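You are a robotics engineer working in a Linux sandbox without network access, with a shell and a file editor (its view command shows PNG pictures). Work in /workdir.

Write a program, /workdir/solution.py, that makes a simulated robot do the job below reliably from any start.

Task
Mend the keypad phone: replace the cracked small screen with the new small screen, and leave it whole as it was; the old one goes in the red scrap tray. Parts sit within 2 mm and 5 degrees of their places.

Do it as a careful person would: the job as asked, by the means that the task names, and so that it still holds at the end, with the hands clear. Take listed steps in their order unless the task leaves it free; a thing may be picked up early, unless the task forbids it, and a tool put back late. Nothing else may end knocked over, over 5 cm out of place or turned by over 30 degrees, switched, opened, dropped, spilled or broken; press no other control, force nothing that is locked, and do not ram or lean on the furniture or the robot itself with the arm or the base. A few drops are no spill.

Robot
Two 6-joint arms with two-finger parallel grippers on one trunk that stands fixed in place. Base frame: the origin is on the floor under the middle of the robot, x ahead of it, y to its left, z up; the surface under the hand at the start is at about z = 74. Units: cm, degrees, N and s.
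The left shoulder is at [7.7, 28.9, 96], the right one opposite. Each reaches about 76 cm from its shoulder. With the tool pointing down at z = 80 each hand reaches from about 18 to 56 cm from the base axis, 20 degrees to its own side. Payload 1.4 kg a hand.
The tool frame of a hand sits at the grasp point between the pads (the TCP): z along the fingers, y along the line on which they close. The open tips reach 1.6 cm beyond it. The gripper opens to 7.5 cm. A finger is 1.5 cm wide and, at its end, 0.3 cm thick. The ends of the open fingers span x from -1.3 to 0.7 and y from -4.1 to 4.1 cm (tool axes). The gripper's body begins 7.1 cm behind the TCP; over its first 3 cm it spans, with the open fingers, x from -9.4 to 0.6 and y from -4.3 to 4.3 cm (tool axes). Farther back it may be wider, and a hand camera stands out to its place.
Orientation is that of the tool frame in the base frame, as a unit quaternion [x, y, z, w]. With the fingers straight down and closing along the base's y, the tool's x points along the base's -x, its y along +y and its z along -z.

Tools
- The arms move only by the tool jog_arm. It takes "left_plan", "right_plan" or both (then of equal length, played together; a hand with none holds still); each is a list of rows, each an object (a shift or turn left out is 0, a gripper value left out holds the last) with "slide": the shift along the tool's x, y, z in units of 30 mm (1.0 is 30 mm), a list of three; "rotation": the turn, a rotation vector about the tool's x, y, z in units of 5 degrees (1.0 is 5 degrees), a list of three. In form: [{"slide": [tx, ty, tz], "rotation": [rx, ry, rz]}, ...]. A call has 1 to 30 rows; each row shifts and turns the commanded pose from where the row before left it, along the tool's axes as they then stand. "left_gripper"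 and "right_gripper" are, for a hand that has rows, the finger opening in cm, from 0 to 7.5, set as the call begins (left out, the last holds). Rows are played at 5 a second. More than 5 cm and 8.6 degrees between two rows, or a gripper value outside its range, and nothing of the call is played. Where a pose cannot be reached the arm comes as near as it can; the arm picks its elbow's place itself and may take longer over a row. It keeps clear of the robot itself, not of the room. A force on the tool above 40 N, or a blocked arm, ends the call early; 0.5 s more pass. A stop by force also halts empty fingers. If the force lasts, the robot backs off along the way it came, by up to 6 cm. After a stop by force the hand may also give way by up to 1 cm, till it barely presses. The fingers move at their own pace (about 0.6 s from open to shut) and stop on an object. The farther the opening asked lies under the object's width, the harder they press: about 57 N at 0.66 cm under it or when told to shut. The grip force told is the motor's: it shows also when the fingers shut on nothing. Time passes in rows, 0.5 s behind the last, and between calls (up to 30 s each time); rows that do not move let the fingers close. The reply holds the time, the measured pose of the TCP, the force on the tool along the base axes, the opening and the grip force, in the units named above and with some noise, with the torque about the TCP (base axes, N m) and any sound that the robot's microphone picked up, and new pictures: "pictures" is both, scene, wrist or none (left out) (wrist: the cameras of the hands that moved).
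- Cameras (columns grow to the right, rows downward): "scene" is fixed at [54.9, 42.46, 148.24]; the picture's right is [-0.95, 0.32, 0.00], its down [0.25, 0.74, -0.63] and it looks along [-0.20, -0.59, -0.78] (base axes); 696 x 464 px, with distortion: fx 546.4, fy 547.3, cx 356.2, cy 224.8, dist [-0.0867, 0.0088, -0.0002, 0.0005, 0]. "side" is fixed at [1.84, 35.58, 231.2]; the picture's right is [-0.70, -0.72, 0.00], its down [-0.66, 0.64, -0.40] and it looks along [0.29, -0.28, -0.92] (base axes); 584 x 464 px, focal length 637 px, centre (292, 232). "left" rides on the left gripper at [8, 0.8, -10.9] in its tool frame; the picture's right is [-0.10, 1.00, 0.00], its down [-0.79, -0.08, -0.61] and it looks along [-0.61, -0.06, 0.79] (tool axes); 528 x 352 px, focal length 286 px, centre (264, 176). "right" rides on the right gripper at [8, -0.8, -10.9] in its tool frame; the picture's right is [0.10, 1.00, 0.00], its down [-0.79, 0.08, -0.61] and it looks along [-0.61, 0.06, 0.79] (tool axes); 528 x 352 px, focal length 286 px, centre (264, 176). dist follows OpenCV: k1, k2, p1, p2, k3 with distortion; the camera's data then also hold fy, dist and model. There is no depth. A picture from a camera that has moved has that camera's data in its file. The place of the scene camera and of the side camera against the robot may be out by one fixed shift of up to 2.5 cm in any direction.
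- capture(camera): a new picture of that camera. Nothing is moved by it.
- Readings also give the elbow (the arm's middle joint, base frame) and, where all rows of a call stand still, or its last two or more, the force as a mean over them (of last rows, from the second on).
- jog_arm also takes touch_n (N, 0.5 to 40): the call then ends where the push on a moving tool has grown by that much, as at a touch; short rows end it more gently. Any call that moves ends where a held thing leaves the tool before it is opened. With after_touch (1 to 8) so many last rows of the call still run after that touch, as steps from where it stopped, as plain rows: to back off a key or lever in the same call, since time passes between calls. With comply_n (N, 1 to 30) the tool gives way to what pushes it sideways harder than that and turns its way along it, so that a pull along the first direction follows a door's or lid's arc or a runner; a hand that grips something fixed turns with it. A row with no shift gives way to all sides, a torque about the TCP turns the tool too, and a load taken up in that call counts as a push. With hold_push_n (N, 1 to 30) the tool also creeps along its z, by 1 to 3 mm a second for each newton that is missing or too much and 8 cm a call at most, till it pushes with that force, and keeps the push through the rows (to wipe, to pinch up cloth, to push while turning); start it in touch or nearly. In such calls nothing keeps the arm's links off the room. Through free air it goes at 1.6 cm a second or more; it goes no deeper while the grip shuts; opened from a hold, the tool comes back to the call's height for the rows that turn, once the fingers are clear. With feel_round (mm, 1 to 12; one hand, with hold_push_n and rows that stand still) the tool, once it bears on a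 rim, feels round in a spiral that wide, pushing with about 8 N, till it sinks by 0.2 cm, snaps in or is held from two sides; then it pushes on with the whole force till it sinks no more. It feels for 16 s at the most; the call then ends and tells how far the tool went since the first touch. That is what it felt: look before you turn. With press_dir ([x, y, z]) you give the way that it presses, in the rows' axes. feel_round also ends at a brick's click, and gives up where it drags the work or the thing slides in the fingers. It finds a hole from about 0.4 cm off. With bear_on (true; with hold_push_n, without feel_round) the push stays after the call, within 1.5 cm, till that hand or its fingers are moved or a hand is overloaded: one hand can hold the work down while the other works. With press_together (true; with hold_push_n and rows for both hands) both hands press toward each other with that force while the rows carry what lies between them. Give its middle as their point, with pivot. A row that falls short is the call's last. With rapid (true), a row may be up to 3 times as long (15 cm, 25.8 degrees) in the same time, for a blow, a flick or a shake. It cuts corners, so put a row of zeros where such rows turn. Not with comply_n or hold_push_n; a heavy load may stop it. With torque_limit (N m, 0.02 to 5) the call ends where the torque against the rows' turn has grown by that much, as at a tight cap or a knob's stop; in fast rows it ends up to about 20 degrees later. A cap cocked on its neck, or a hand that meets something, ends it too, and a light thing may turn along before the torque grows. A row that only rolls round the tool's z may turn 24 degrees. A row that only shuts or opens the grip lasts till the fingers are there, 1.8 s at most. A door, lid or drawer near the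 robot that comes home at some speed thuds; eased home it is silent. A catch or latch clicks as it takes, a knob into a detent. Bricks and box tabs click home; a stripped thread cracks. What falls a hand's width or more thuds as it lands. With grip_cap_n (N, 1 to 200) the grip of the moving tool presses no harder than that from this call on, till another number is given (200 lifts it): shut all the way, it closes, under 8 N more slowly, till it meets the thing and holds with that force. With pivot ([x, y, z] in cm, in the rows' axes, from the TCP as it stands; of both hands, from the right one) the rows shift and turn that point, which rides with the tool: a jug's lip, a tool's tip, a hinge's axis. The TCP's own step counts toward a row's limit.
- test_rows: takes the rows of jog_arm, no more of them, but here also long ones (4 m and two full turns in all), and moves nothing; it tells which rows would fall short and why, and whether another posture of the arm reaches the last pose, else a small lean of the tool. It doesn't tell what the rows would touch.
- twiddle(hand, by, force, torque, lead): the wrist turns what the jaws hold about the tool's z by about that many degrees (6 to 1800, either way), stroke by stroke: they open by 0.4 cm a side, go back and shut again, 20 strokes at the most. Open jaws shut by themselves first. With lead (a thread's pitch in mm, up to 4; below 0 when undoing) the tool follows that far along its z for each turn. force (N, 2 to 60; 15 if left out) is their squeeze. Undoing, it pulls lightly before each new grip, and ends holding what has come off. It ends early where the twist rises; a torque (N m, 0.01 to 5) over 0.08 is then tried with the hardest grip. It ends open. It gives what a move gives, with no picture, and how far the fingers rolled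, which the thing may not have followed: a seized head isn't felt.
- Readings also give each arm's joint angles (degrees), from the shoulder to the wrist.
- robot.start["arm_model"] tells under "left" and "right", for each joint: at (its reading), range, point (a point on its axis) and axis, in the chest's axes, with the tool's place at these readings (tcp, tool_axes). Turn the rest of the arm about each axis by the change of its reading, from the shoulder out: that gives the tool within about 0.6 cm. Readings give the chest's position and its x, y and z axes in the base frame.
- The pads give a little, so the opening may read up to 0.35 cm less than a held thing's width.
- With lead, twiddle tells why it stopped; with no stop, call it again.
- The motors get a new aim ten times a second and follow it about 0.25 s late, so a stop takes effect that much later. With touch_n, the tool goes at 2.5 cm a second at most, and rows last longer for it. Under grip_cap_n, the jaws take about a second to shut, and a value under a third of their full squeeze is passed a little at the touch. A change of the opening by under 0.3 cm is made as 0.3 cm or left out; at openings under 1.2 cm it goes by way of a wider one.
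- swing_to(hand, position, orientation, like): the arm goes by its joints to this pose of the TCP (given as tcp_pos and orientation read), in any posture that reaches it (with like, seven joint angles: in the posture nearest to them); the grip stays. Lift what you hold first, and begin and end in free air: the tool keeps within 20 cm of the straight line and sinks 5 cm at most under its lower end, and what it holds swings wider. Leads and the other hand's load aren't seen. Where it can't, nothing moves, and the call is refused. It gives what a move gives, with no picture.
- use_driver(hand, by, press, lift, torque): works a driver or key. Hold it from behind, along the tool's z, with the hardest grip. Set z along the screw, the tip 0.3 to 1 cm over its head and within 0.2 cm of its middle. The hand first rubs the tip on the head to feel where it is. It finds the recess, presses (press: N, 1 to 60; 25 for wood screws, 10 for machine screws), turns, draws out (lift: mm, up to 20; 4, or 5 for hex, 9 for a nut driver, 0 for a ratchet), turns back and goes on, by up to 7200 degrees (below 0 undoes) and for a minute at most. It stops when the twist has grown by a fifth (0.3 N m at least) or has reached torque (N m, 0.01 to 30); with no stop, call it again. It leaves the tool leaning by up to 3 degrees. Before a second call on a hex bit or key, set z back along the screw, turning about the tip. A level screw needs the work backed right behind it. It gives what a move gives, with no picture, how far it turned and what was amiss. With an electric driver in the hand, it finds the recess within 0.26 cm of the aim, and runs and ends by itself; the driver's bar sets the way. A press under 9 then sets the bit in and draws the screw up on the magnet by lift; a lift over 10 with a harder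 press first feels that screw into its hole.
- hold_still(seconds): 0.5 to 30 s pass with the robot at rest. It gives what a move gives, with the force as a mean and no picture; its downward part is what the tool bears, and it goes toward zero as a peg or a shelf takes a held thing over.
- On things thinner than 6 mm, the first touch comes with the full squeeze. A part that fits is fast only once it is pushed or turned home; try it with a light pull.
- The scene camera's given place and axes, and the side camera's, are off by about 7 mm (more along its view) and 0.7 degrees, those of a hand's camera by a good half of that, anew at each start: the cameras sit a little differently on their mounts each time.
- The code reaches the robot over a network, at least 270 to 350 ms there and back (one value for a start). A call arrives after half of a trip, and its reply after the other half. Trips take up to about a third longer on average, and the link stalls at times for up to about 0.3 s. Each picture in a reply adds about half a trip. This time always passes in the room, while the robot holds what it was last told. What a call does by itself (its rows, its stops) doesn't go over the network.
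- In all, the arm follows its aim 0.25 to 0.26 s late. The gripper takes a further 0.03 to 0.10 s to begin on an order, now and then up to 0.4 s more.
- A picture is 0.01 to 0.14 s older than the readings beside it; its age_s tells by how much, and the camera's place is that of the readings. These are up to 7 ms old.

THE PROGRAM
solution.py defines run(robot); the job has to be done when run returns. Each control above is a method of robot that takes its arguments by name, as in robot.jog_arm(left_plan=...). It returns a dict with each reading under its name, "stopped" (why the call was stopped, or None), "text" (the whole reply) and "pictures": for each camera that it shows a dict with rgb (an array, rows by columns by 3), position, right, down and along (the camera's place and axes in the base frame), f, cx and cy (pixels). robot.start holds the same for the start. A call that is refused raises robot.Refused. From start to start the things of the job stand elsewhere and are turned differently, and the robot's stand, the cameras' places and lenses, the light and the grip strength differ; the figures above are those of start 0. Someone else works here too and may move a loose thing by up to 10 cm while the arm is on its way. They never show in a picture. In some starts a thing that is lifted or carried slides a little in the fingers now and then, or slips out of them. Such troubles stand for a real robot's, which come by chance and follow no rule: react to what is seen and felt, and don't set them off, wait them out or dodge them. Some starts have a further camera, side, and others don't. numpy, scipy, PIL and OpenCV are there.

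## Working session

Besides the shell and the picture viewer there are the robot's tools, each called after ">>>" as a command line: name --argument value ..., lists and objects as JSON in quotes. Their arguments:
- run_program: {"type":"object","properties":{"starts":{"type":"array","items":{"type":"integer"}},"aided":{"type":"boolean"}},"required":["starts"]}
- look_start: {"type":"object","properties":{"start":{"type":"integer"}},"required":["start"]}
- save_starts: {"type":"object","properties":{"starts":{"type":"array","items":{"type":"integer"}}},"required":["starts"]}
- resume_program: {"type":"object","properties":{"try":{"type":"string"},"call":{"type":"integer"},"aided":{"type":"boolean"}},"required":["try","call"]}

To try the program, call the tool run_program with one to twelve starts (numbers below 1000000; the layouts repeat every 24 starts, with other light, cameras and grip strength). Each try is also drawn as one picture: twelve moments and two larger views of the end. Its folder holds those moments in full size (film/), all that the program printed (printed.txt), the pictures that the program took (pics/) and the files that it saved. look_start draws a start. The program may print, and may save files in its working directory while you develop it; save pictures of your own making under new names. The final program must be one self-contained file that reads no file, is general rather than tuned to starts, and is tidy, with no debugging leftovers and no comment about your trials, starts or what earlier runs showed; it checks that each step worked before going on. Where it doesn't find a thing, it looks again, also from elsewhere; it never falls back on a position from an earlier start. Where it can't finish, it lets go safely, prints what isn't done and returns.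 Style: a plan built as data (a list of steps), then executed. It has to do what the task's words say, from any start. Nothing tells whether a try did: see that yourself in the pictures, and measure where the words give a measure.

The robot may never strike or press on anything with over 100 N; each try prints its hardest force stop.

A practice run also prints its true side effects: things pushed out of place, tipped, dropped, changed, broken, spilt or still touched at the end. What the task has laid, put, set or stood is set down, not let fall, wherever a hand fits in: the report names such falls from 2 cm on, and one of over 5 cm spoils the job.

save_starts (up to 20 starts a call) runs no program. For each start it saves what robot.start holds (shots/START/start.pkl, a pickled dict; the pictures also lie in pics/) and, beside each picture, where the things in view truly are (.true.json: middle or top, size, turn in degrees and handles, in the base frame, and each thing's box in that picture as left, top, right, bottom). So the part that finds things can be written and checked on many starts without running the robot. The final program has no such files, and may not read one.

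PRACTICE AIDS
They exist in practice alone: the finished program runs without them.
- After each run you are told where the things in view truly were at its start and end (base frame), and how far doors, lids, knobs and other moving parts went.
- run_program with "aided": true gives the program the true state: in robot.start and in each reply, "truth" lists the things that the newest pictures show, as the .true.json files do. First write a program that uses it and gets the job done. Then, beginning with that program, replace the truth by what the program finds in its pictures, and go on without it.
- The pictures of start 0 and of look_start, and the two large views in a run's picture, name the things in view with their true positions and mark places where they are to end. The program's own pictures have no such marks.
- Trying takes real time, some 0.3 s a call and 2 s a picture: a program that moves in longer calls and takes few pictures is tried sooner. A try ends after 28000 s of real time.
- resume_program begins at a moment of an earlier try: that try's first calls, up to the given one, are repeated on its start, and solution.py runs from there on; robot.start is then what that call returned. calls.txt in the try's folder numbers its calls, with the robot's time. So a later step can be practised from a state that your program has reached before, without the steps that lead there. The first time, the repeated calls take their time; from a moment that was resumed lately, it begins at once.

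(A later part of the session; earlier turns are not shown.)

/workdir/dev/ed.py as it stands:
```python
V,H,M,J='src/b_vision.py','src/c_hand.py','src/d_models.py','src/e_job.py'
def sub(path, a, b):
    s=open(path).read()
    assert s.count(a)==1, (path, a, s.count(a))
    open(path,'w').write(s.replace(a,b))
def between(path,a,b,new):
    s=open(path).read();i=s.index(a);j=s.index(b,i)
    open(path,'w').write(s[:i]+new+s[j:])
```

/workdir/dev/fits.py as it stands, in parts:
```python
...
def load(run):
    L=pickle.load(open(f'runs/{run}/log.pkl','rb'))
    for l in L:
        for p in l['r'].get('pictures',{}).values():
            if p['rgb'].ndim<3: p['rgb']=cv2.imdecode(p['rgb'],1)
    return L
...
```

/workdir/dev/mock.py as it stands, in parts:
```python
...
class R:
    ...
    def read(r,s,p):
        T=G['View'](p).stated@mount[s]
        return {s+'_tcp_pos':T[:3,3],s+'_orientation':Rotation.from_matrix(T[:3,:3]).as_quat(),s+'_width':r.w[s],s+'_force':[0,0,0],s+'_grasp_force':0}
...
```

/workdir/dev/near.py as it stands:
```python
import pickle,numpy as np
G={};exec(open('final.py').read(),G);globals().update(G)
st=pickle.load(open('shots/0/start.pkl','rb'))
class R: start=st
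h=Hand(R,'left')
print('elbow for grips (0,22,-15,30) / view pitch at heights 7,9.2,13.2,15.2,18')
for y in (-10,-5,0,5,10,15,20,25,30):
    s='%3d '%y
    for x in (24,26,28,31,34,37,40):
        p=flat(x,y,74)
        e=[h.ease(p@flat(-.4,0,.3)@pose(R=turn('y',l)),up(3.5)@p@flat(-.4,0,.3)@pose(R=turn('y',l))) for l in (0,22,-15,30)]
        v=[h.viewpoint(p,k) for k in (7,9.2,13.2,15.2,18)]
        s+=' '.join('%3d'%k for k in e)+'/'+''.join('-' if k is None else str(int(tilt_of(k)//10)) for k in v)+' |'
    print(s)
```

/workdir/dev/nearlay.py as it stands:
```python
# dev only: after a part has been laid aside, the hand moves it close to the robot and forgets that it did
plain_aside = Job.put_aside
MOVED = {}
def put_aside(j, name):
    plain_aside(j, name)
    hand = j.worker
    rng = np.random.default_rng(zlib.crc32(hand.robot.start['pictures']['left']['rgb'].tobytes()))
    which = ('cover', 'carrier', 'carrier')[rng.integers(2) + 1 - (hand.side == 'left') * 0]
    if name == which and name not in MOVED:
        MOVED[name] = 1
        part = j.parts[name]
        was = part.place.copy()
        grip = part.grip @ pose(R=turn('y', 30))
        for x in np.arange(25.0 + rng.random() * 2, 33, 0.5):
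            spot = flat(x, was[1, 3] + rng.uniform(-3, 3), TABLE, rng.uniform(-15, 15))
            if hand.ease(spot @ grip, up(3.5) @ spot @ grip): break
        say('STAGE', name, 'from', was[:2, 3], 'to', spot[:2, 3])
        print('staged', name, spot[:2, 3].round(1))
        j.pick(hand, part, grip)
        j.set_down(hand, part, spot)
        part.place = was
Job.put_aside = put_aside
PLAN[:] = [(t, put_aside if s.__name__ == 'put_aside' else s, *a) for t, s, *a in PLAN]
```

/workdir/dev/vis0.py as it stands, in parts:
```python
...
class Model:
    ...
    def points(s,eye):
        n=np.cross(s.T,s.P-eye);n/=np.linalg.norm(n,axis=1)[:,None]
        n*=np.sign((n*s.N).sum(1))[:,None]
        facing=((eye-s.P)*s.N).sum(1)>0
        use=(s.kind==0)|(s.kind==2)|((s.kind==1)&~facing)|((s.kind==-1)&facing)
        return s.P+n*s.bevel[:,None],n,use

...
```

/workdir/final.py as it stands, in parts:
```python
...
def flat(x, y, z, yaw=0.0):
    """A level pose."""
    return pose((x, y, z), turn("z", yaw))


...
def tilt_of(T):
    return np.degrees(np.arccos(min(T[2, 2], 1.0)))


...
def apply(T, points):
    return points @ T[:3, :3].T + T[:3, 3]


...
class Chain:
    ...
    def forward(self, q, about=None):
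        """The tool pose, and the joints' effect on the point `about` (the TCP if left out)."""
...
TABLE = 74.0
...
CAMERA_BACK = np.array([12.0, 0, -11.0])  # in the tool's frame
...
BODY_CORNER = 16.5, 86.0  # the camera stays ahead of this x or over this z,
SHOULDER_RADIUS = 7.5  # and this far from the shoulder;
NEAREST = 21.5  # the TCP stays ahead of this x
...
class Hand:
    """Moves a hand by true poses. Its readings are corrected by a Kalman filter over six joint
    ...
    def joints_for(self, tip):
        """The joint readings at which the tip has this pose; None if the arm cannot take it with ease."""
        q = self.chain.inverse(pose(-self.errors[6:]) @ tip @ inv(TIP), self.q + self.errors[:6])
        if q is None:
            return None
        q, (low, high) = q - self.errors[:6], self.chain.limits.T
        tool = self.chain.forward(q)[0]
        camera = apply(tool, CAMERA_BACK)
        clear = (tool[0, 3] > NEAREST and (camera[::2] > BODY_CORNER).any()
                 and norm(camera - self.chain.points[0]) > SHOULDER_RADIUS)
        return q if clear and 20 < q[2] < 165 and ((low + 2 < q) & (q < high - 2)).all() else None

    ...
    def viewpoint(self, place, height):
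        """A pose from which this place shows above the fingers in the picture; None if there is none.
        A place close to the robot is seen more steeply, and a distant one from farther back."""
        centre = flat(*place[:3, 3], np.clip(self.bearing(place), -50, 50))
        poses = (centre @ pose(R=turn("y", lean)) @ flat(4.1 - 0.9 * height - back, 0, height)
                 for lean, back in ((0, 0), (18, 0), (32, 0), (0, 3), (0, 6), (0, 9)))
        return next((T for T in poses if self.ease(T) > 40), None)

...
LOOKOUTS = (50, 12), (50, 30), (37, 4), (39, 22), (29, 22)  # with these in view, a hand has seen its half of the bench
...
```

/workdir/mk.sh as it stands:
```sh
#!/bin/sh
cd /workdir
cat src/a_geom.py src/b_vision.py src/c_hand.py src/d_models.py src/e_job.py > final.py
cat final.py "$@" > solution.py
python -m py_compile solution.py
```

```bash
cd /workdir; cat src/b_vision.py src/d_models.py; cat dev/spy.py
```

```text
# ---------------------------------------------------------------- fitting outline models to pictures

TABLE = 74.0
CELL = 0.25
BENCH = np.stack(np.meshgrid(np.arange(20, 66, CELL), np.arange(-48, 48, CELL), [0.0], indexing="ij"), -1)[:, :, 0]
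MAT = np.array([115.0, 145.0, 125.0])
LIGHT = np.array([1.0, 1.0, 1.0]) / 3
BLUE = np.array([-0.5, -0.5, 1.0])
YELLOW = np.array([0.5, 0.3, -0.8])
GREEN = np.array([-0.6, 1.0, -0.4])
RED = np.array([1.0, -0.5, -0.5])
DARK = -LIGHT
MARK, TOP, FOOT, GROOVE = range(4)


def likeness(rgb, colour):
    """How like this colour the pixels are (0 to 1), with leeway for light and shade."""
    r, g, b = np.moveaxis(np.log((rgb + 20) / np.float32(np.add(colour, 20))), -1, 0)
    leeway = 0.07 + 0.15 * np.ptp(np.log(np.add(colour, 20)))
    return np.exp(-0.5 * (((r - g) ** 2 + (b - g) ** 2) / leeway ** 2 + ((r + g + b) / 1.4) ** 2))


def quality(match):
    """How good a fit or a search's hit is, from 0 to 1."""
    return match[-1]


def column(index):
    return property(lambda model: model.rows[:, index])


class Model:
    """A thing as coloured patches, boxes that hide what lies behind, and edges across which a colour cue drops."""

    # One row for each edge point: its place, directions and cue; its edge's kind, bevel, blur bias, box and number.
    at, along, outward, cue = (column(slice(first, first + 3)) for first in (0, 3, 6, 9))
    kind, bevel, bias, owner, edge = map(column, range(12, 17))

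    def __init__(self, pitch=0.2):
        self.pitch, self.patches, self.boxes, self.rows = pitch, [], np.zeros((0, 2, 3)), np.zeros((0, 17))

    def patch(self, colour, z, *rects, absent=False):
        self.patches.append((colour, absent, z, rects))
        return self

    def line(self, a, b, outward, cue, kind=MARK, bevel=0.0):
        a, b = np.array(a, float), np.array(b, float)
        count = max(2, round(norm(b - a) / self.pitch))
        shared = np.r_[(b - a) / norm(b - a), outward, cue, kind, bevel, 0, len(self.boxes) - 1, len(self.rows)]
        self.rows = np.vstack([self.rows, [np.r_[a + (b - a) * (k + 0.5) / count, shared] for k in range(count)]])
        return self

    def add(self, other, at, edges=True):
        """Set another model at a point of this one; without its edges it only hides."""
        if edges:
            self.rows = np.vstack([self.rows, other.rows + np.r_[at, np.zeros(12), len(self.boxes), len(self.rows)]])
        self.boxes = np.vstack([self.boxes, other.boxes + at])
        return self

    def rect(self, xs, ys, z, cue, sides="nfrl", corner=0.15, kind=MARK, bevel=0.0):
        """The near, far, right and left edges of a level rectangle."""
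        (x0, x1), (y0, y1), b, c = xs, ys, bevel, corner
        ends = {"n": ((x0 + b, y0 + c), (x0 + b, y1 - c), (-1, 0, 0)),
                "f": ((x1 - b, y0 + c), (x1 - b, y1 - c), (1, 0, 0)),
                "r": ((x0 + c, y0 + b), (x1 - c, y0 + b), (0, -1, 0)),
                "l": ((x0 + c, y1 - b), (x1 - c, y1 - b), (0, 1, 0))}
        for side in sides:
            start, end, outward = ends[side]
            self.line((*start, z - b), (*end, z - b), outward, cue, kind, b)
        return self

    def box(self, xs, ys, zs, cue=None, top="nfrl", foot="nfrl", corner=0.15, bevel=0.0):
        """A box; with a cue, its top and foot edges count wherever they form its outline."""
        self.boxes = np.vstack([self.boxes, [np.transpose([xs, ys, zs])]])
        if cue is not None:
            self.rect(xs, ys, zs[1], cue, top, corner, TOP, bevel).rect(xs, ys, zs[0], cue, foot, corner, FOOT)
        return self

    def hole(self, xs, ys, zs, cue, top="nfrl", foot="nfrl", corner=0.15):
        """A recess or window; the cue is that of what shows through it."""
        first = len(self.rows)
        self.rect(xs, ys, zs[1], cue, top, corner, TOP).rect(xs, ys, zs[0], cue, foot, corner, FOOT)
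        self.rows[first:, 6:12] *= -1
        return self

    def extent(self):
        """Half the length and half the width."""
        return np.abs(self.boxes[..., :2]).max((0, 1))

    def outline(self, eye):
        """Edge points as seen from the eye, their outward normals, and which of them form an edge."""
        normal = np.cross(self.along, self.at - eye)
        normal *= (np.sign((normal * self.outward).sum(1)) / norm(normal, axis=1))[:, None]
        facing = ((eye - self.at) * self.outward).sum(1) > 0
        return self.at + normal * self.bevel[:, None], normal, self.kind != np.where(facing, TOP, FOOT)

    def hides(self, eye, points, owner=None):
        rays = points - eye + 1e-9
        spans = (self.boxes[None] - eye) / rays[:, None, None, :]
        enter, leave = spans.min(2).max(2), spans.max(2).min(2)
        hit = (enter < leave) & (leave > 0) & (enter < 1 - 0.12 / norm(rays, axis=1, keepdims=True))
        if owner is not None:
            hit &= owner[:, None] != np.arange(len(self.boxes))
        return hit.any(1)


class View:
    """One picture, colour-balanced on the bench mat. Poses here are in the camera's frame."""

    def __init__(self, picture):
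        rgb = picture["rgb"].astype(np.float32)
        r, g, b = np.moveaxis(rgb, 2, 0)
        mat = (g > np.maximum(r, b)) & (g > 0.54 * (r + b)) & (g > 50)
        gain = np.float32(MAT / np.median(rgb[mat], axis=0) if mat.mean() > 0.02 else np.ones(3))
        glare = np.clip((rgb - 205) / 50, 0, 1)  # an overexposed channel is truly brighter than it reads
        self.rgb, self.soft = rgb * gain, cv2.GaussianBlur(rgb * (gain + glare * (gain.max() - gain)), (0, 0), 0.6)
        self.f, self.centre = picture["f"], np.array([picture["cx"], picture["cy"]]) - 0.5
        axes = np.transpose([picture["right"], picture["down"], picture["along"]])
        self.stated = pose(picture["position"], Rotation.from_matrix(axes).as_matrix())
        self.masked = np.zeros(rgb.shape[:2], np.uint8)

    def pixels(self, points):
        return points[..., :2] / points[..., 2:] * self.f + self.centre

    def frames(self, points):
        """Which of these points lie within the picture."""
        px = self.pixels(points)
        return (points[:, 2] > 3) & (px > 4).all(1) & (px < np.array(self.masked.shape[::-1]) - 5).all(1)

    def from_above(self, camera, colour, z, unseen, absent=False):
        """How like (or unlike) this colour each cell of the bench looks, taken to lie at height z."""
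        like = np.where(self.masked, unseen, np.abs(absent - likeness(self.soft, colour))).astype(np.float32)
        seen = apply(inv(camera), BENCH + (0, 0, z))
        px = np.where(seen[..., 2:] > 3, self.pixels(seen), -9).astype(np.float32)
        return cv2.remap(like, px, None, cv2.INTER_LINEAR, borderValue=unseen)

    def search(self, camera, model, z, allowed=True):
        """The level pose at height z where the model's patches match best, and how well (0 to 1)."""
        maps = []
        for colour, absent, height, rects in model.patches:
            like = self.from_above(camera, colour, z + height, 0.1, absent) * allowed
            thin = np.ptp(rects, axis=2).min() < 0.58
            maps.append(cv2.dilate(like, np.ones((3, 3))) if thin else like)
        half = int(norm(model.extent()) / CELL) + 6
        cells = np.moveaxis(np.mgrid[-half:half + 1, -half:half + 1], 0, -1) * CELL
        best = None, 0.0
        for yaw in range(-90, 90, 6):
            x, y = np.moveaxis(cells @ turn("z", yaw)[:2, :2], -1, 0)
            score = 1.0
            for like, (*_, rects) in zip(maps, model.patches):
                inside = np.any([(x0 <= x) & (x <= x1) & (y0 <= y) & (y <= y1) for (x0, x1), (y0, y1) in rects], 0)
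                score = score * np.maximum(cv2.filter2D(like, -1, inside / inside.sum()), 0.01) ** (1 / len(maps))
            if score.max() > best[1]:
                best = flat(*BENCH[np.unravel_index(score.argmax(), score.shape)][:2], z, yaw), score.max()
        return best

    def edges(self, model, T, others=()):
        """The model's edge points in plain sight: indices, places, pixels and pixel normals."""
        eye = inv(T)[:3, 3]
        points, normal, used = model.outline(eye)
        seen = apply(T, points)
        px, i = self.pixels(seen), np.flatnonzero(used & self.frames(seen))
        free = self.masked[tuple(px[i, ::-1].round().astype(int).T)] == 0
        for aside in (-2.5, 2.5):
            near = points[i] + normal[i] * aside * seen[i, 2:] / self.f
            free &= ~model.hides(eye, near, model.owner[i])
            for other, To in others:
                free &= ~other.hides(inv(To)[:3, 3], apply(inv(To) @ T, near))
        i = i[free]
        along = self.pixels(apply(T, points[i] + 0.01 * model.along[i])) - px[i]
        across = np.c_[-along[:, 1], along[:, 0]] / norm(along, axis=1, keepdims=True)
        across *= np.sign(((self.pixels(apply(T, points[i] + 0.01 * normal[i])) - px[i]) * across).sum(1))[:, None]
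        return i, points[i], px[i], across

    def offsets(self, model, i, px, across, reach):
        """How far along each normal the picture has its edge, and whether it has one."""
        steps = np.arange(-reach - 3, reach + 3.01, 0.5)
        grid = px[:, None] + steps[None, :, None] * across[:, None]
        along = np.c_[across[:, 1], -across[:, 0]][:, None]
        colours = sum(cv2.remap(self.rgb, (grid + k * along).astype(np.float32), None, cv2.INTER_LINEAR,
                                borderMode=cv2.BORDER_REPLICATE) for k in (-1, 0, 1)) / 3
        profile = np.einsum("nmc,nc->nm", colours, model.cue[i])
        drop = np.where((model.kind[i] == GROOVE)[:, None], -4 * gaussian_filter1d(profile, 1.8, axis=1, order=2),
                        -2 * gaussian_filter1d(profile, 1.4, axis=1, order=1))
        a, b, c, steps = drop[:, 5:-7], drop[:, 6:-6], drop[:, 7:-5], steps[6:-6]
        merit = np.where((b >= a) & (b > c) & (b > 1.5), b, 0) * np.exp(-(steps / reach) ** 2)
        best = np.arange(len(i)), merit.argmax(1)
        a, b, c = a[best], b[best], c[best]
        return steps[best[1]] + 0.25 * (a - c) / np.minimum(a - 2 * b + c, -1e-6) - model.bias[i], merit[best] > 0

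    def learn(self, model, T):
        """From a thing at a known pose, learn how far this camera's blur shifts each of its edges."""
        i, _, px, across = self.edges(model, T)
        offset, found = self.offsets(model, i, px, across, 2)
        for edge in np.unique(model.edge[i]):
            its = model.edge[i] == edge
            if found[its].sum() >= max(3, 0.7 * its.sum()):
                model.bias[model.edge == edge] += np.median(offset[its & found])

    def slopes(self, T, points, across):
        """Pixel motion along the normals for a small move of the model in its own axes."""
        seen = apply(T, points)
        shift = np.c_[across, -(across * seen[:, :2]).sum(1) / seen[:, 2]] * (self.f / seen[:, 2:]) @ T[:3, :3]
        return np.c_[shift, np.radians(np.cross(points, shift))]

    def refine(self, model, T, expected, doubt, others=(), reaches=(6, 4, 3, 2, 2)):
        """Pull the model from T onto the picture's edges: pose, its covariance, share of edges met."""
        prior = inv(doubt)
        for reach in reaches:
            i, points, px, across = self.edges(model, T, others)
            if len(i) < 12:
                return expected, doubt, 0.0
            offset, found = self.offsets(model, i, px, across, reach)
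            goal = (px * across).sum(1) + offset
            for k in range(5):
                miss = goal - (self.pixels(apply(T, points)) * across).sum(1)
                J = self.slopes(T, points, across)
                weighted = J.T * (found / (1 + (miss / max(0.7, 0.8 * reach * 0.7 ** k)) ** 2) ** 2)
                H = weighted @ J + prior
                T = T @ to_pose(np.linalg.solve(H, weighted @ miss - prior @ to_vector(inv(expected) @ T)))
        met, lengthwise = found & (np.abs(miss) < 0.8), np.abs(model.along[i, 0]) > 0.5
        return T, inv(H), min(met[group].mean() for group in (lengthwise, ~lengthwise) if group.sum() >= 6)

    def scan(self, model, T, shift, turns=((0, 0, 0),), scales=(1,), others=()):
        """The pose near T whose edges lie best on the picture's, by sliding them over it."""
        smooth = cv2.GaussianBlur(self.rgb, (0, 0), 1.8)
        slope = np.dstack([cv2.Sobel(smooth, -1, 1, 0), cv2.Sobel(smooth, -1, 0, 1)]) / 8
        slope = np.pad(slope * (self.masked == 0)[..., None], ((shift, shift), (shift, shift), (0, 0)))
        best, result = 0.0, T
        for angles in turns:
            for scale in scales:
                guess = T @ pose(R=turn("xyz", angles))
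                guess[:3, 3] *= scale
                i, _, px, across = self.edges(model, guess, others)
                some = np.flatnonzero(model.kind[i] != GROOVE)[::2]
                if len(some) < 8:
                    continue
                score = 0.0
                for (x, y), normal, cue in zip(px[some].round().astype(int), across[some], model.cue[i[some]]):
                    window = slope[y:y + 2 * shift + 1:2, x:x + 2 * shift + 1:2]
                    score += np.clip(-window @ np.outer(normal, cue).ravel() / 4, -0.3, 1) / len(some)
                if score.max() > best:
                    y, x = np.unravel_index(score.argmax(), score.shape)
                    ray = np.r_[(px.mean(0) - self.centre) / self.f, 1]
                    swing = Rotation.align_vectors([ray + np.r_[2 * x - shift, 2 * y - shift, 0] / self.f], [ray])[0]
                    best, result = score.max(), pose(R=swing.as_matrix()) @ guess
        return result


# ---------------------------------------------------------------- what the things look like
# Each model has its origin under its middle and its x axis toward the phone's screen end.

WHITE, STEEL, BRASS, ORANGE = (215, 215, 210), (150, 150, 145), (130, 98, 22), (220, 162, 90)
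COVER_BLUE, TRAY_RED, GOOD_GLASS, CRACKED_GLASS = (48, 64, 120), (172, 62, 56), (70, 103, 128), (68, 72, 80)


def span(half):
    return -half, half


def both_sides(xs, near, far):
    return (xs, (near, far)), (xs, (-far, -near))


def clamp_model():
    """The clamp with the phone's body and board in it."""
    model = Model().box(span(8.5), span(4.5), (0, 1.31), -GREEN, foot="", corner=1.0)
    for xs in (-6.69, -5.7), (5.7, 6.69):
        model.box(xs, span(1.78), (1.31, 2.27), YELLOW, corner=0.2)
    model.box((-8.5, -6.7), span(0.5), (1.3, 2.2))
    model.box(span(5.6), span(2.4), (1.8, 2.4), DARK, top="rl", foot="", corner=0.8)
    model.hole(span(5.27), span(2.06), (2.51, 2.57), GREEN, foot="nrl", corner=0.2)
    model.rect((0.5, 1.05), span(0.82), 2.5, RED, "nrl", corner=0.1)
    for ys in (-1.8, -1.02), (1.02, 1.8):
        model.rect((0.38, 0.5), ys, 2.5, -GREEN, "n", corner=0.1)
    model.patch((108, 108, 110), 1.3, *both_sides(span(8), 3.0, 4.3)).patch(BRASS, 2.0, ((-6.8, -5.8), span(1.7)))
    return model.patch(MAT, 0.6, *both_sides(span(8), 5.0, 5.8))


def tray_model():
    model = Model(pitch=0.4).box(span(6.5), span(6), (0, 1.1), RED, foot="", corner=1.2)
    model.rect(span(6.35), span(5.84), 0, RED, corner=1.2, kind=FOOT)
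    model.outward[:, 2] = -0.15  # the walls flare
    return model.patch(TRAY_RED, 0.8, (span(6.2), span(5.7))).patch(MAT, 0.8, *both_sides(span(6), 6.4, 7.2))


def screen_model(glass):
    model = Model(pitch=0.12).box(span(2.05), span(1.6), (0, 0.48)).rect(span(2.07), span(1.6), 0.48, LIGHT, "nrl")
    model.rect((-1.4, 1.86), span(1.42), 0.48, DARK).rect((-2.0, -1.56), span(0.78), 0.48, YELLOW, corner=0.1)
    model.patch(glass, 0.48, ((-1.2, 1.7), span(1.25))).patch(ORANGE, 0.48, ((-2.0, -1.56), span(0.7)))
    return model.patch(WHITE, 0.48, *both_sides((-2.05, -1.45), 0.9, 1.55))


def keypad_model():
    top = 0.54
    model = Model().box(span(2.4), span(1.8), (0, 0.3)).box(span(2.07), span(1.56), (0, top))
    model.rect(span(2.06), span(1.56), top, LIGHT, "nrl").patch(WHITE, top, ((-2, 0.9), span(1.5)))
    for side, cue, colour in (1, GREEN, (65, 150, 85)), (-1, RED, (185, 55, 50)):
        key = (0.935, 1.47), sorted((side * 0.53, side * 1.56))
        model.rect(*key, top, cue, "nf").patch(colour, top, key)
        model.line((-1.95, side * 0.527, top), (0.85, side * 0.527, top), (0, 1, 0), DARK, GROOVE)
    for x in -1.337, -0.585, 0.167:
        model.line((x, -1.4, top), (x, 1.4, top), (1, 0, 0), DARK, GROOVE)
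    return model


def carrier_model():
    """The steel carrier, with the keys' contact domes on a white sheet in a black frame."""
    model = Model().box(span(5.45), span(2.15), (0, 0.57)).rect((0.3, 4.88), span(1.46), 0.57, DARK, "f")
    model.rect((0, 5.27), span(2.045), 0.57, LIGHT - GREEN, "frl", kind=TOP)
    model.rect((-5.05, -0.11), span(1.98), 0.73, DARK, "frl").hole((-4.96, -0.22), span(1.845), (0.57, 0.73), LIGHT)
    model.line((-5.18, -1.8, 0.57), (-5.18, 1.8, 0.57), (1, 0, 0), LIGHT, GROOVE)
    for x in np.linspace(-4.3, -0.88, 5):
        for y in -1.05, 0, 1.05:
            model.rect(np.add(x, span(0.245)), np.add(y, span(0.245)), 0.57, DARK)
    model.patch(STEEL, 0.57, *both_sides((0.2, 5.1), 1.5, 2.0)).patch(STEEL, 0.57, ((1.3, 4.0), span(0.8)), absent=True)
    model.patch(WHITE, 0.6, ((-4.5, -0.7), span(1.4)))
    return model.patch(WHITE, 0.6, *both_sides((-4.8, -0.4), 2.4, 3.1), absent=True)


def cover_model():
    model = Model().box(span(5.6), span(2.395), (0, 1.1), BLUE, corner=0.8, bevel=0.16)
    model.rect((0.885, 4.52), span(1.503), 1.1, -BLUE).rect((-4.755, -0.48), span(1.612), 1.1, -BLUE, "nrl")
    model.patch(COVER_BLUE, 1.1, *both_sides(span(5.2), 1.7, 2.3))
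    model.patch(COVER_BLUE, 1.1, *((xs, span(2)) for xs in ((-5.5, -4.8), (-0.4, 0.8), (4.6, 5.5))))
    for gap in [((-4.5, -1.2), span(1.2))], [((1.2, 4.0), span(1.2))], both_sides(span(5), 3.0, 3.6):
        model.patch(COVER_BLUE, 1.1, *gap, absent=True)
    return model

import pickle, sys, traceback, zlib
np.set_printoptions(precision=2, suppress=True, linewidth=200)
LOG, OUT, JOB = [], [], []
def say(*a): OUT.append('#%d ' % len(LOG) + ' '.join(str(x) for x in a))
class Spy:
    def __init__(s, robot): s.r = robot; s.start = robot.start; s.Refused = robot.Refused
    def __getattr__(s, name):
        def f(**kw):
            r = getattr(s.r, name)(**kw)
            LOG.append(dict(call=name, kw=kw, r=r, tag='', st={h.side: dict(errors=h.errors.copy(), mount=h.mount.copy(), command=h.command.copy(), q=h.q.copy(), width=h.width) for h in JOB[0].hands}, fits=[]))
            extra = [t for t in r['text'].split('\n') if not t.startswith(('left_', 'right_', 'chest', 'clock', 'stops so')) and 'joints allow' not in t]
            if extra and name != 'capture': say('   TEXT', [e[:90] for e in extra], r.get(('left' if 'left_plan' in kw else 'right') + '_force'))
            return r
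        return f
def true_of(name):
    key = {'cover': 'blue phone cover', 'carrier': 'steel carrier', 'new screen': 'new small', 'cracked screen': 'cracked', 'keypad': 'keypad', 'phone': 'phone clamp', 'scrap tray': 'red scrap'}[name]
    for t in LOG[-1]['r'].get('truth', []):
        if 'centre' in t and (t['name'] == key or key != 'keypad' and t['name'].startswith(key)): return 'true %s %s %s' % (t['centre'], t['yaw'] + 90, t['tilt'])
    return ''
def wrap(cls, name, before=None, after=None):
    f = getattr(cls, name)
    def g(s, *a, **k):
        if before: before(s, *a, **k)
        r = f(s, *a, **k)
        if after: after(s, r, *a, **k)
        return r
    setattr(cls, name, g)
def nm(a): return [getattr(x, 'name', getattr(x, 'side', x if isinstance(x, str) else '')) for x in a]
for n in ('pick', 'set_down', 'insert', 'find', 'recover', 'snap_shut', 'fit', 'scrap', 'put_aside'):
    if hasattr(Job, n): wrap(Job, n, before=lambda s, *a, n=n, **k: say('==', n, *nm(a), *[x for x in a if isinstance(x, Exception)]))
SH = [0]
def _ref(v, r, model, T, *a, **k):
    SH[0] = r[2]
    if LOG: LOG[-1]["fits"].append(dict(T=r[0], share=r[2], made=made(model), others=[(made(m), t) for m, t in (a[2] if len(a) > 2 else k.get("others", ()))]))
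def made(m, at=(0, 0, 0), e=True):
    for t in JOB[0].things:
        if t.model is m: return [(t.name, tuple(at), e)]
    return [x for o, a, f in m.made for x in made(o, np.add(at, a), e and f)]
wrap(Model, 'add', before=lambda m, o, at, edges=True: m.__dict__.setdefault('made', []).append((o, at, edges)))
wrap(View, 'refine', after=_ref)
def _see(j, ok, h, v, t, *a, **k):
    txt = 'tip %s' % to_vector(inv(t.place @ t.grip) @ h.tip()) if isinstance(t, Part) else ''
    if isinstance(t, Part) and (t.seated or a[0] is NEAR_SEAT): txt += ' seat %s' % to_vector(inv(t.home()) @ t.place)
    elif t is not j.clamp or a[0] is not JUST_SEEN: txt += ' at %s' % to_vector(t.place)
    for p in j.parts.values():
        if p.seated and (p is t.top() or p.riders and t.top() in p.riders) and t is j.clamp and abs(h.width - p.width - 1.1) < .2: txt += ' tip/%s %s' % (p.name, to_vector(inv(p.home() @ p.grip) @ h.tip())[:3])
        if p.holder and t is j.clamp: txt += ' %s %s F %s' % (p.name, to_vector(inv(p.home()) @ h.tip() @ p.held), h.reply[h.side + '_force'])
    say('see', t.name, '%.2f' % SH[0], txt, true_of(t.name) if t is not j.clamp else '')
wrap(Job, 'fits', after=_see)
wrap(Job, 'see_held', after=lambda j, r, h, p: say('held', p.name, '%.2f' % SH[0], 'NONE' if r is None else '', to_vector(p.held @ p.grip), 'w', h.width, true_of(p.name)))
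wrap(Job, 'spot_in', after=lambda j, r, h, v, t: say('spot', h.side, t.name, None if r is None else to_vector(r)[[0, 1, 2, 5]]))
wrap(Job, 'free_spot', after=lambda j, r, *a: say('free', r[:2, 3]))
wrap(Job, '__init__', before=lambda j, r: JOB.append(j))
wrap(Hand, 'calibrate', after=lambda h, r, v: say('calibrate', h.side, '%.2f' % SH[0]))
wrap(Hand, 'grip', after=lambda h, r, w, **k: w == 0 and say('grip', h.width, h.reply[h.side + '_grasp_force']))
wrap(Trouble, '__init__', before=lambda t, m: say('!!TROUBLE', m))
plain_run = run
def run(robot):
    try:
        plain_run(Spy(robot))
    except Exception:
        say(traceback.format_exc()); print('CRASH', traceback.format_exc()[-200:])
    finally:
        open('trace.txt', 'w').write('\n'.join(OUT) + '\n')
        for l in LOG:
            for p in l['r'].get('pictures', {}).values(): p['rgb'] = cv2.imencode('.png', p['rgb'])[1]
        pickle.dump(LOG, open('log.pkl', 'wb'))
wrap(Job, 'identify', after=lambda j, r, h, v, t, f: say('identify', t.name, r, 'need', f))
wrap(View, 'frames', after=lambda v, r, p: sys._getframe(2).f_code.co_name == 'identify' and say('  framed %.2f' % r.mean()))
```

```bash
cd /workdir; cp -r src src_v048; python dev/near.py > /tmp/near_before.txt
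python - <<'E'
exec(open('dev/ed.py').read())
sub(H,"SHOULDER_RADIUS = 7.5  # and this far from the shoulder;","SHOULDER_RADII = 7.5, 5.5  # and this far from the shoulder's two joints;")
sub(H,"and norm(camera - self.chain.points[0]) > SHOULDER_RADIUS)","and (norm(camera - self.chain.points[:2], axis=1) > SHOULDER_RADII).all())")
E
./mk.sh; python dev/near.py > /tmp/near_after.txt; diff /tmp/near_before.txt /tmp/near_after.txt
python - <<'E'
import pickle,numpy as np
G={};exec(open('/workdir/final.py').read(),G);globals().update(G)
import glob
np.set_printoptions(precision=1,suppress=True)
for s in (0,1,2,3,7,11,17):
    try: st=pickle.load(open(f'/workdir/shots/{s}/start.pkl','rb'))
    except Exception as e: continue
    class R: start=st
    for side in ('left','right'):
        h=Hand(R,side); sg=h.sign
        out=[]
        def d(T):
            if T is None: return 'None'
            q=h.joints_for(T)
            if q is None: return 'X'
            c=apply(h.chain.forward(q)[0],CAMERA_BACK)
            return '%d/%.1f'%(tilt_of(T),norm(c-h.chain.points[1]))
        out.append(d(flat(28,sg*28,TABLE+20)))
        for near in ((36,sg*14),(36,sg*12),(36,0)): out.append(d(h.viewpoint(flat(*near,TABLE),17)))
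        for x,y in LOOKOUTS: out.append(d(h.viewpoint(flat(x,sg*y,TABLE),19)))
        print(s,side,h.chain.points[1],out)
E
```

```text
6,10c6,10
<  10   0 126   0 119/01133 |  0 122   0 115/00111 |  0 117   0 110/00111 |  0 111   0 102/00001 |126 103 139  94/00000 |120  95 134  84/00000 |113  86 129  74/00000 |
<  15   0 133   0 126/11133 |  0 129   0 122/01111 |  0 125   0 117/01111 |  0 118   0 109/00111 |134 110 148 101/00000 |127 102 142  92/00000 |120  93 136  82/00000 |
<  20   0 139   0 132/11333 |  0 135   0 127/11113 |  0 130   0 122/01111 |  0 123   0 115/01111 |139 115 155 106/00111 |133 107 148  97/00000 |126  98 142  87/00000 |
<  25   0 143   0 136/33333 |  0 138   0 131/11113 |  0 134   0 126/11111 |  0 126   0 118/01111 |143 119 159 109/00111 |136 110 152 100/00000 |129 101 146  90/00000 |
<  30   0   0   0 137/33333 |  0 140   0 132/13113 |  0 135   0 127/11111 |  0 127   0 119/01111 |144 120 161 110/00111 |137 111 154 101/00010 |130 102 147  91/00000 |
---
>  10   0 126   0 119/01133 |  0 122   0 115/00111 |  0 117   0 110/00111 |  0 111   0 102/00011 |126 103 139  94/00000 |120  95 134  84/00000 |113  86 129  74/00000 |
>  15   0 133   0 126/11133 |  0 129   0 122/01111 |  0 125   0 117/01111 |  0 118   0 109/00111 |134 110 148 101/00011 |127 102 142  92/00000 |120  93 136  82/00000 |
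>  20   0 139   0 132/13333 |  0 135   0 127/11113 |  0 130   0 122/01111 |  0 123   0 115/01111 |139 115 155 106/00111 |133 107 148  97/00001 |126  98 142  87/00000 |
>  25   0 143   0 136/33333 |  0 138   0 131/13313 |  0 134   0 126/11111 |  0 126   0 118/01111 |143 119 159 109/00111 |136 110 152 100/00011 |129 101 146  90/00000 |
>  30   0   0   0 137/33333 |  0 140   0 132/13313 |  0 135   0 127/11111 |  0 127   0 119/01111 |144 120 161 110/00111 |137 111 154 101/00011 |130 102 147  91/00000 |
0 left [ 7.7 28.9 96. ] ['0/7.0', '0/5.7', '0/6.6', '0/13.9', '0/17.6', '0/14.4', '0/10.8', '17/17.4', '18/12.1']
0 right [  8.  -29.5  96. ] ['0/7.0', '0/5.8', '0/6.7', '0/14.2', '0/17.6', '0/14.2', '0/11.0', '17/17.4', '17/12.1']
1 left [ 7.8 29.2 96. ] ['0/7.0', '0/5.7', '0/6.7', '0/14.1', '0/17.6', '0/14.3', '0/10.9', '17/17.4', '18/12.1']
1 right [  7.5 -28.6  96. ] ['0/7.2', '0/5.8', '0/6.7', '0/13.9', '0/17.7', '0/14.7', '0/10.8', '0/5.6', '18/12.1']
2 left [ 7.5 28.7 96. ] ['0/7.2', '0/5.8', '0/6.7', '0/13.9', '0/17.7', '0/14.7', '0/10.8', '0/5.6', '18/12.1']
2 right [  7.8 -29.1  96. ] ['0/7.0', '0/5.7', '0/6.6', '0/14.0', '0/17.5', '0/14.3', '0/10.8', '17/17.4', '18/12.0']
3 left [ 7.5 28.7 96. ] ['0/7.2', '0/5.8', '0/6.7', '0/13.9', '0/17.7', '0/14.7', '0/10.8', '0/5.6', '17/12.1']
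3 right [  8.  -29.7  96. ] ['0/7.0', '0/5.9', '0/6.8', '0/14.3', '0/17.6', '0/14.2', '0/11.1', '17/17.4', '17/12.1']
7 left [ 7.9 29.4 96. ] ['0/7.0', '0/5.7', '0/6.7', '0/14.1', '0/17.5', '0/14.2', '0/10.9', '17/17.4', '17/12.0']
7 right [  7.7 -29.   96. ] ['0/7.0', '0/5.7', '0/6.6', '0/14.0', '0/17.6', '0/14.4', '0/10.8', '17/17.4', '18/12.1']
11 left [ 7.7 29.  96. ] ['0/7.1', '0/5.7', '0/6.6', '0/14.0', '0/17.6', '0/14.4', '0/10.8', '17/17.4', '17/12.1']
11 right [  7.9 -29.4  96. ] ['0/7.0', '0/5.7', '0/6.7', '0/14.1', '0/17.5', '0/14.2', '0/10.9', '17/17.4', '17/12.1']
17 left [ 7.9 29.4 96. ] ['0/7.0', '0/5.8', '0/6.7', '0/14.2', '0/17.6', '0/14.2', '0/11.0', '17/17.4', '17/12.1']
17 right [  7.4 -28.5  96. ] ['0/7.2', '0/5.8', '0/6.7', '0/13.9', '0/17.7', '0/14.8', '0/10.8', '0/5.7', '17/12.1']
```

```bash
cd /workdir; ./mk.sh dev/spy.py dev/nearlay.py; wc -l solution.py
```

```text
1272 solution.py
```

>>> run_program --starts '[17,7,3,10]' --aided true

```text
start 17: the program ran to its end; ended at 389 s after 266 calls; force stops 0; side effects: none; picture: runs/049_start17/film.png
truly, at the start (base frame, cm): new small screen middle [46.9, 26.3, 75.3], turned -124.0 degrees; steel carrier middle [51.0, 9.0, 76.9], turned -90.0 degrees; keypad middle [48.4, 9.0, 77.4], turned -90.0 degrees; keypad phone body middle [51.0, 9.0, 76.3], turned -90.0 degrees; blue phone cover middle [51.0, 9.0, 77.0], turned -90.0 degrees; cracked small screen middle [53.6, 9.0, 76.8], turned -90.0 degrees; red scrap tray top [46.9, -6.9, 74.4], turned -67.0 degrees; blue parts tray middle [46.9, 26.3, 74.5], turned -124.0 degrees; red scrap tray middle [46.9, -6.9, 74.5], turned -67.0 degrees; phone clamp middle [51.0, 9.0, 75.2], turned -90.0 degrees
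truly, at the end (base frame, cm): new small screen middle [53.6, 9.0, 76.8], turned -90.0 degrees; steel carrier middle [51.0, 9.0, 76.9], turned -90.0 degrees; keypad middle [48.4, 9.0, 77.4], turned -90.0 degrees; keypad phone body middle [51.0, 9.0, 76.3], turned -90.0 degrees; blue phone cover middle [51.0, 9.0, 77.0], turned -90.0 degrees; cracked small screen middle [47.0, -7.0, 74.6], turned -136.0 degrees; red scrap tray top [46.9, -6.9, 74.4], turned -67.0 degrees; blue parts tray middle [46.9, 26.3, 74.5], turned -124.0 degrees; red scrap tray middle [46.9, -6.9, 74.5], turned -67.0 degrees; phone clamp middle [51.0, 9.0, 75.2], turned -90.0 degrees
staged carrier [25.9  4.6]
put the carrier back: the carrier is not where it was
The phone is mended.

start 7: the program ran to its end; ended at 534 s after 317 calls; force stops 0; side effects: none; picture: runs/049_start7/film.png
truly, at the start (base frame, cm): new small screen middle [55.1, 19.1, 75.3], turned -103.0 degrees; steel carrier middle [51.0, 4.0, 76.9], turned -90.0 degrees; keypad middle [48.4, 4.0, 77.4], turned -90.0 degrees; keypad phone body middle [51.0, 4.0, 76.3], turned -90.0 degrees; blue phone cover middle [51.0, 4.0, 77.0], turned -90.0 degrees; cracked small screen middle [53.6, 4.0, 76.8], turned -90.0 degrees; red scrap tray top [50.2, -18.0, 74.4], turned -62.0 degrees; red scrap tray middle [50.2, -18.0, 74.5], turned -62.0 degrees; blue parts tray middle [55.1, 19.1, 74.5], turned -103.0 degrees; phone clamp middle [51.0, 4.0, 75.2], turned -90.0 degrees; keypad phone leaflet middle [74.9, 9.1, 87.3], turned -90.0 degrees
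truly, at the end (base frame, cm): new small screen middle [53.6, 4.0, 76.8], turned -90.0 degrees; steel carrier middle [51.0, 4.0, 76.9], turned -90.0 degrees; keypad middle [48.4, 4.0, 77.4], turned -90.0 degrees; keypad phone body middle [51.0, 4.0, 76.3], turned -90.0 degrees; blue phone cover middle [51.0, 4.0, 77.0], turned -90.0 degrees; cracked small screen middle [50.4, -18.2, 74.6], turned -76.0 degrees; red scrap tray top [50.2, -18.0, 74.4], turned -62.0 degrees; red scrap tray middle [50.2, -18.0, 74.5], turned -62.0 degrees; blue parts tray middle [55.1, 19.1, 74.5], turned -103.0 degrees; phone clamp middle [51.0, 4.0, 75.2], turned -90.0 degrees
staged carrier [26.9 19.5]
put the cracked screen in the scrap tray: the cracked screen is not where it was
put the carrier back: the carrier is not where it was
The phone is mended.

start 3: the program ran to its end; ended at 383 s after 245 calls; force stops 0; side effects: none; picture: runs/049_start3/film.png
truly, at the start (base frame, cm): new small screen middle [50.0, 12.0, 75.3], turned -100.0 degrees; steel carrier middle [51.0, -6.0, 76.9], turned -90.0 degrees; keypad middle [48.4, -6.0, 77.4], turned -90.0 degrees; keypad phone body middle [51.0, -6.0, 76.3], turned -90.0 degrees; blue phone cover middle [51.0, -6.0, 77.0], turned -90.0 degrees; cracked small screen middle [53.6, -6.0, 76.8], turned -90.0 degrees; red scrap tray top [55.5, -26.9, 74.4], turned -91.0 degrees; red scrap tray middle [55.5, -26.9, 74.5], turned -91.0 degrees; phone clamp middle [51.0, -6.0, 75.2], turned -90.0 degrees; blue parts tray middle [50.0, 12.0, 74.5], turned -100.0 degrees
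truly, at the end (base frame, cm): new small screen middle [53.6, -6.0, 76.8], turned -90.0 degrees; steel carrier middle [51.0, -6.0, 76.9], turned -90.0 degrees; keypad middle [48.4, -6.0, 77.4], turned -90.0 degrees; keypad phone body middle [51.0, -6.0, 76.3], turned -90.0 degrees; blue phone cover middle [51.0, -6.0, 77.0], turned -90.0 degrees; cracked small screen middle [55.6, -27.1, 74.6], turned -87.0 degrees; red scrap tray top [55.5, -26.9, 74.4], turned -91.0 degrees; red scrap tray middle [55.5, -26.9, 74.5], turned -91.0 degrees; blue parts tray middle [50.0, 12.0, 74.5], turned -100.0 degrees; phone clamp middle [51.0, -6.0, 75.2], turned -90.0 degrees
staged carrier [25.4 -4.9]
put the carrier back: the carrier is not where it was
The phone is mended.

start 10: the program ran to its end; ended at 550 s after 350 calls; force stops 0; side effects: none; picture: runs/049_start10/film.png
truly, at the start (base frame, cm): new small screen middle [53.6, 24.8, 75.3], turned -110.0 degrees; steel carrier middle [51.0, 9.0, 76.9], turned -90.0 degrees; keypad middle [48.4, 9.0, 77.4], turned -90.0 degrees; keypad phone body middle [51.0, 9.0, 76.3], turned -90.0 degrees; blue phone cover middle [51.0, 9.0, 77.0], turned -90.0 degrees; cracked small screen middle [53.6, 9.0, 76.8], turned -90.0 degrees; red scrap tray top [52.7, -14.4, 74.4], turned -61.0 degrees; red scrap tray middle [52.7, -14.4, 74.5], turned -61.0 degrees; blue parts tray middle [53.6, 24.8, 74.5], turned -110.0 degrees; phone clamp middle [51.0, 9.0, 75.2], turned -90.0 degrees
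truly, at the end (base frame, cm): new small screen middle [53.6, 9.1, 76.8], turned -90.0 degrees; steel carrier middle [51.0, 9.0, 76.9], turned -90.0 degrees; keypad middle [48.4, 9.0, 77.4], turned -90.0 degrees; keypad phone body middle [51.0, 9.0, 76.3], turned -90.0 degrees; blue phone cover middle [51.0, 9.0, 77.0], turned -90.0 degrees; cracked small screen middle [52.8, -14.3, 74.6], turned -73.0 degrees; red scrap tray top [52.7, -14.4, 74.4], turned -61.0 degrees; blue parts tray middle [53.6, 24.8, 74.5], turned -110.0 degrees; red scrap tray middle [52.7, -14.4, 74.5], turned -61.0 degrees; phone clamp middle [51.0, 9.0, 75.2], turned -90.0 degrees
staged carrier [26.2  5.7]
put the carrier back: the carrier is not where it was
put the carrier back: the left hand was stopped: stopped in row 9 (left hand): the held thing left the tool; the commanded pose is now the measured one
The phone is mended.
```

```bash
cd /workdir; grep -n "robot's body\|TROUBLE" runs/049_start*/trace.txt | cut -c1-220; ./mk.sh; cmp final.py solution.py && awk 'length>120' solution.py | wc -l
```

```text
runs/049_start10/trace.txt:129:#157 !!TROUBLE the carrier is not where it was
runs/049_start10/trace.txt:158:#181 !!TROUBLE the left hand was stopped: stopped in row 9 (left hand): the held thing left the tool; the commanded pose is now the measured one
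runs/049_start10/trace.txt:252:#294 !!TROUBLE the left hand was stopped: stopped in row 2 (left hand): the held thing left the tool; the commanded pose is now the measured one
runs/049_start17/trace.txt:141:#163 !!TROUBLE the carrier is not where it was
runs/049_start3/trace.txt:120:#148 !!TROUBLE the carrier is not where it was
runs/049_start7/trace.txt:96:#112 !!TROUBLE the cracked screen is not where it was
runs/049_start7/trace.txt:140:#167 !!TROUBLE the carrier is not where it was
0
```

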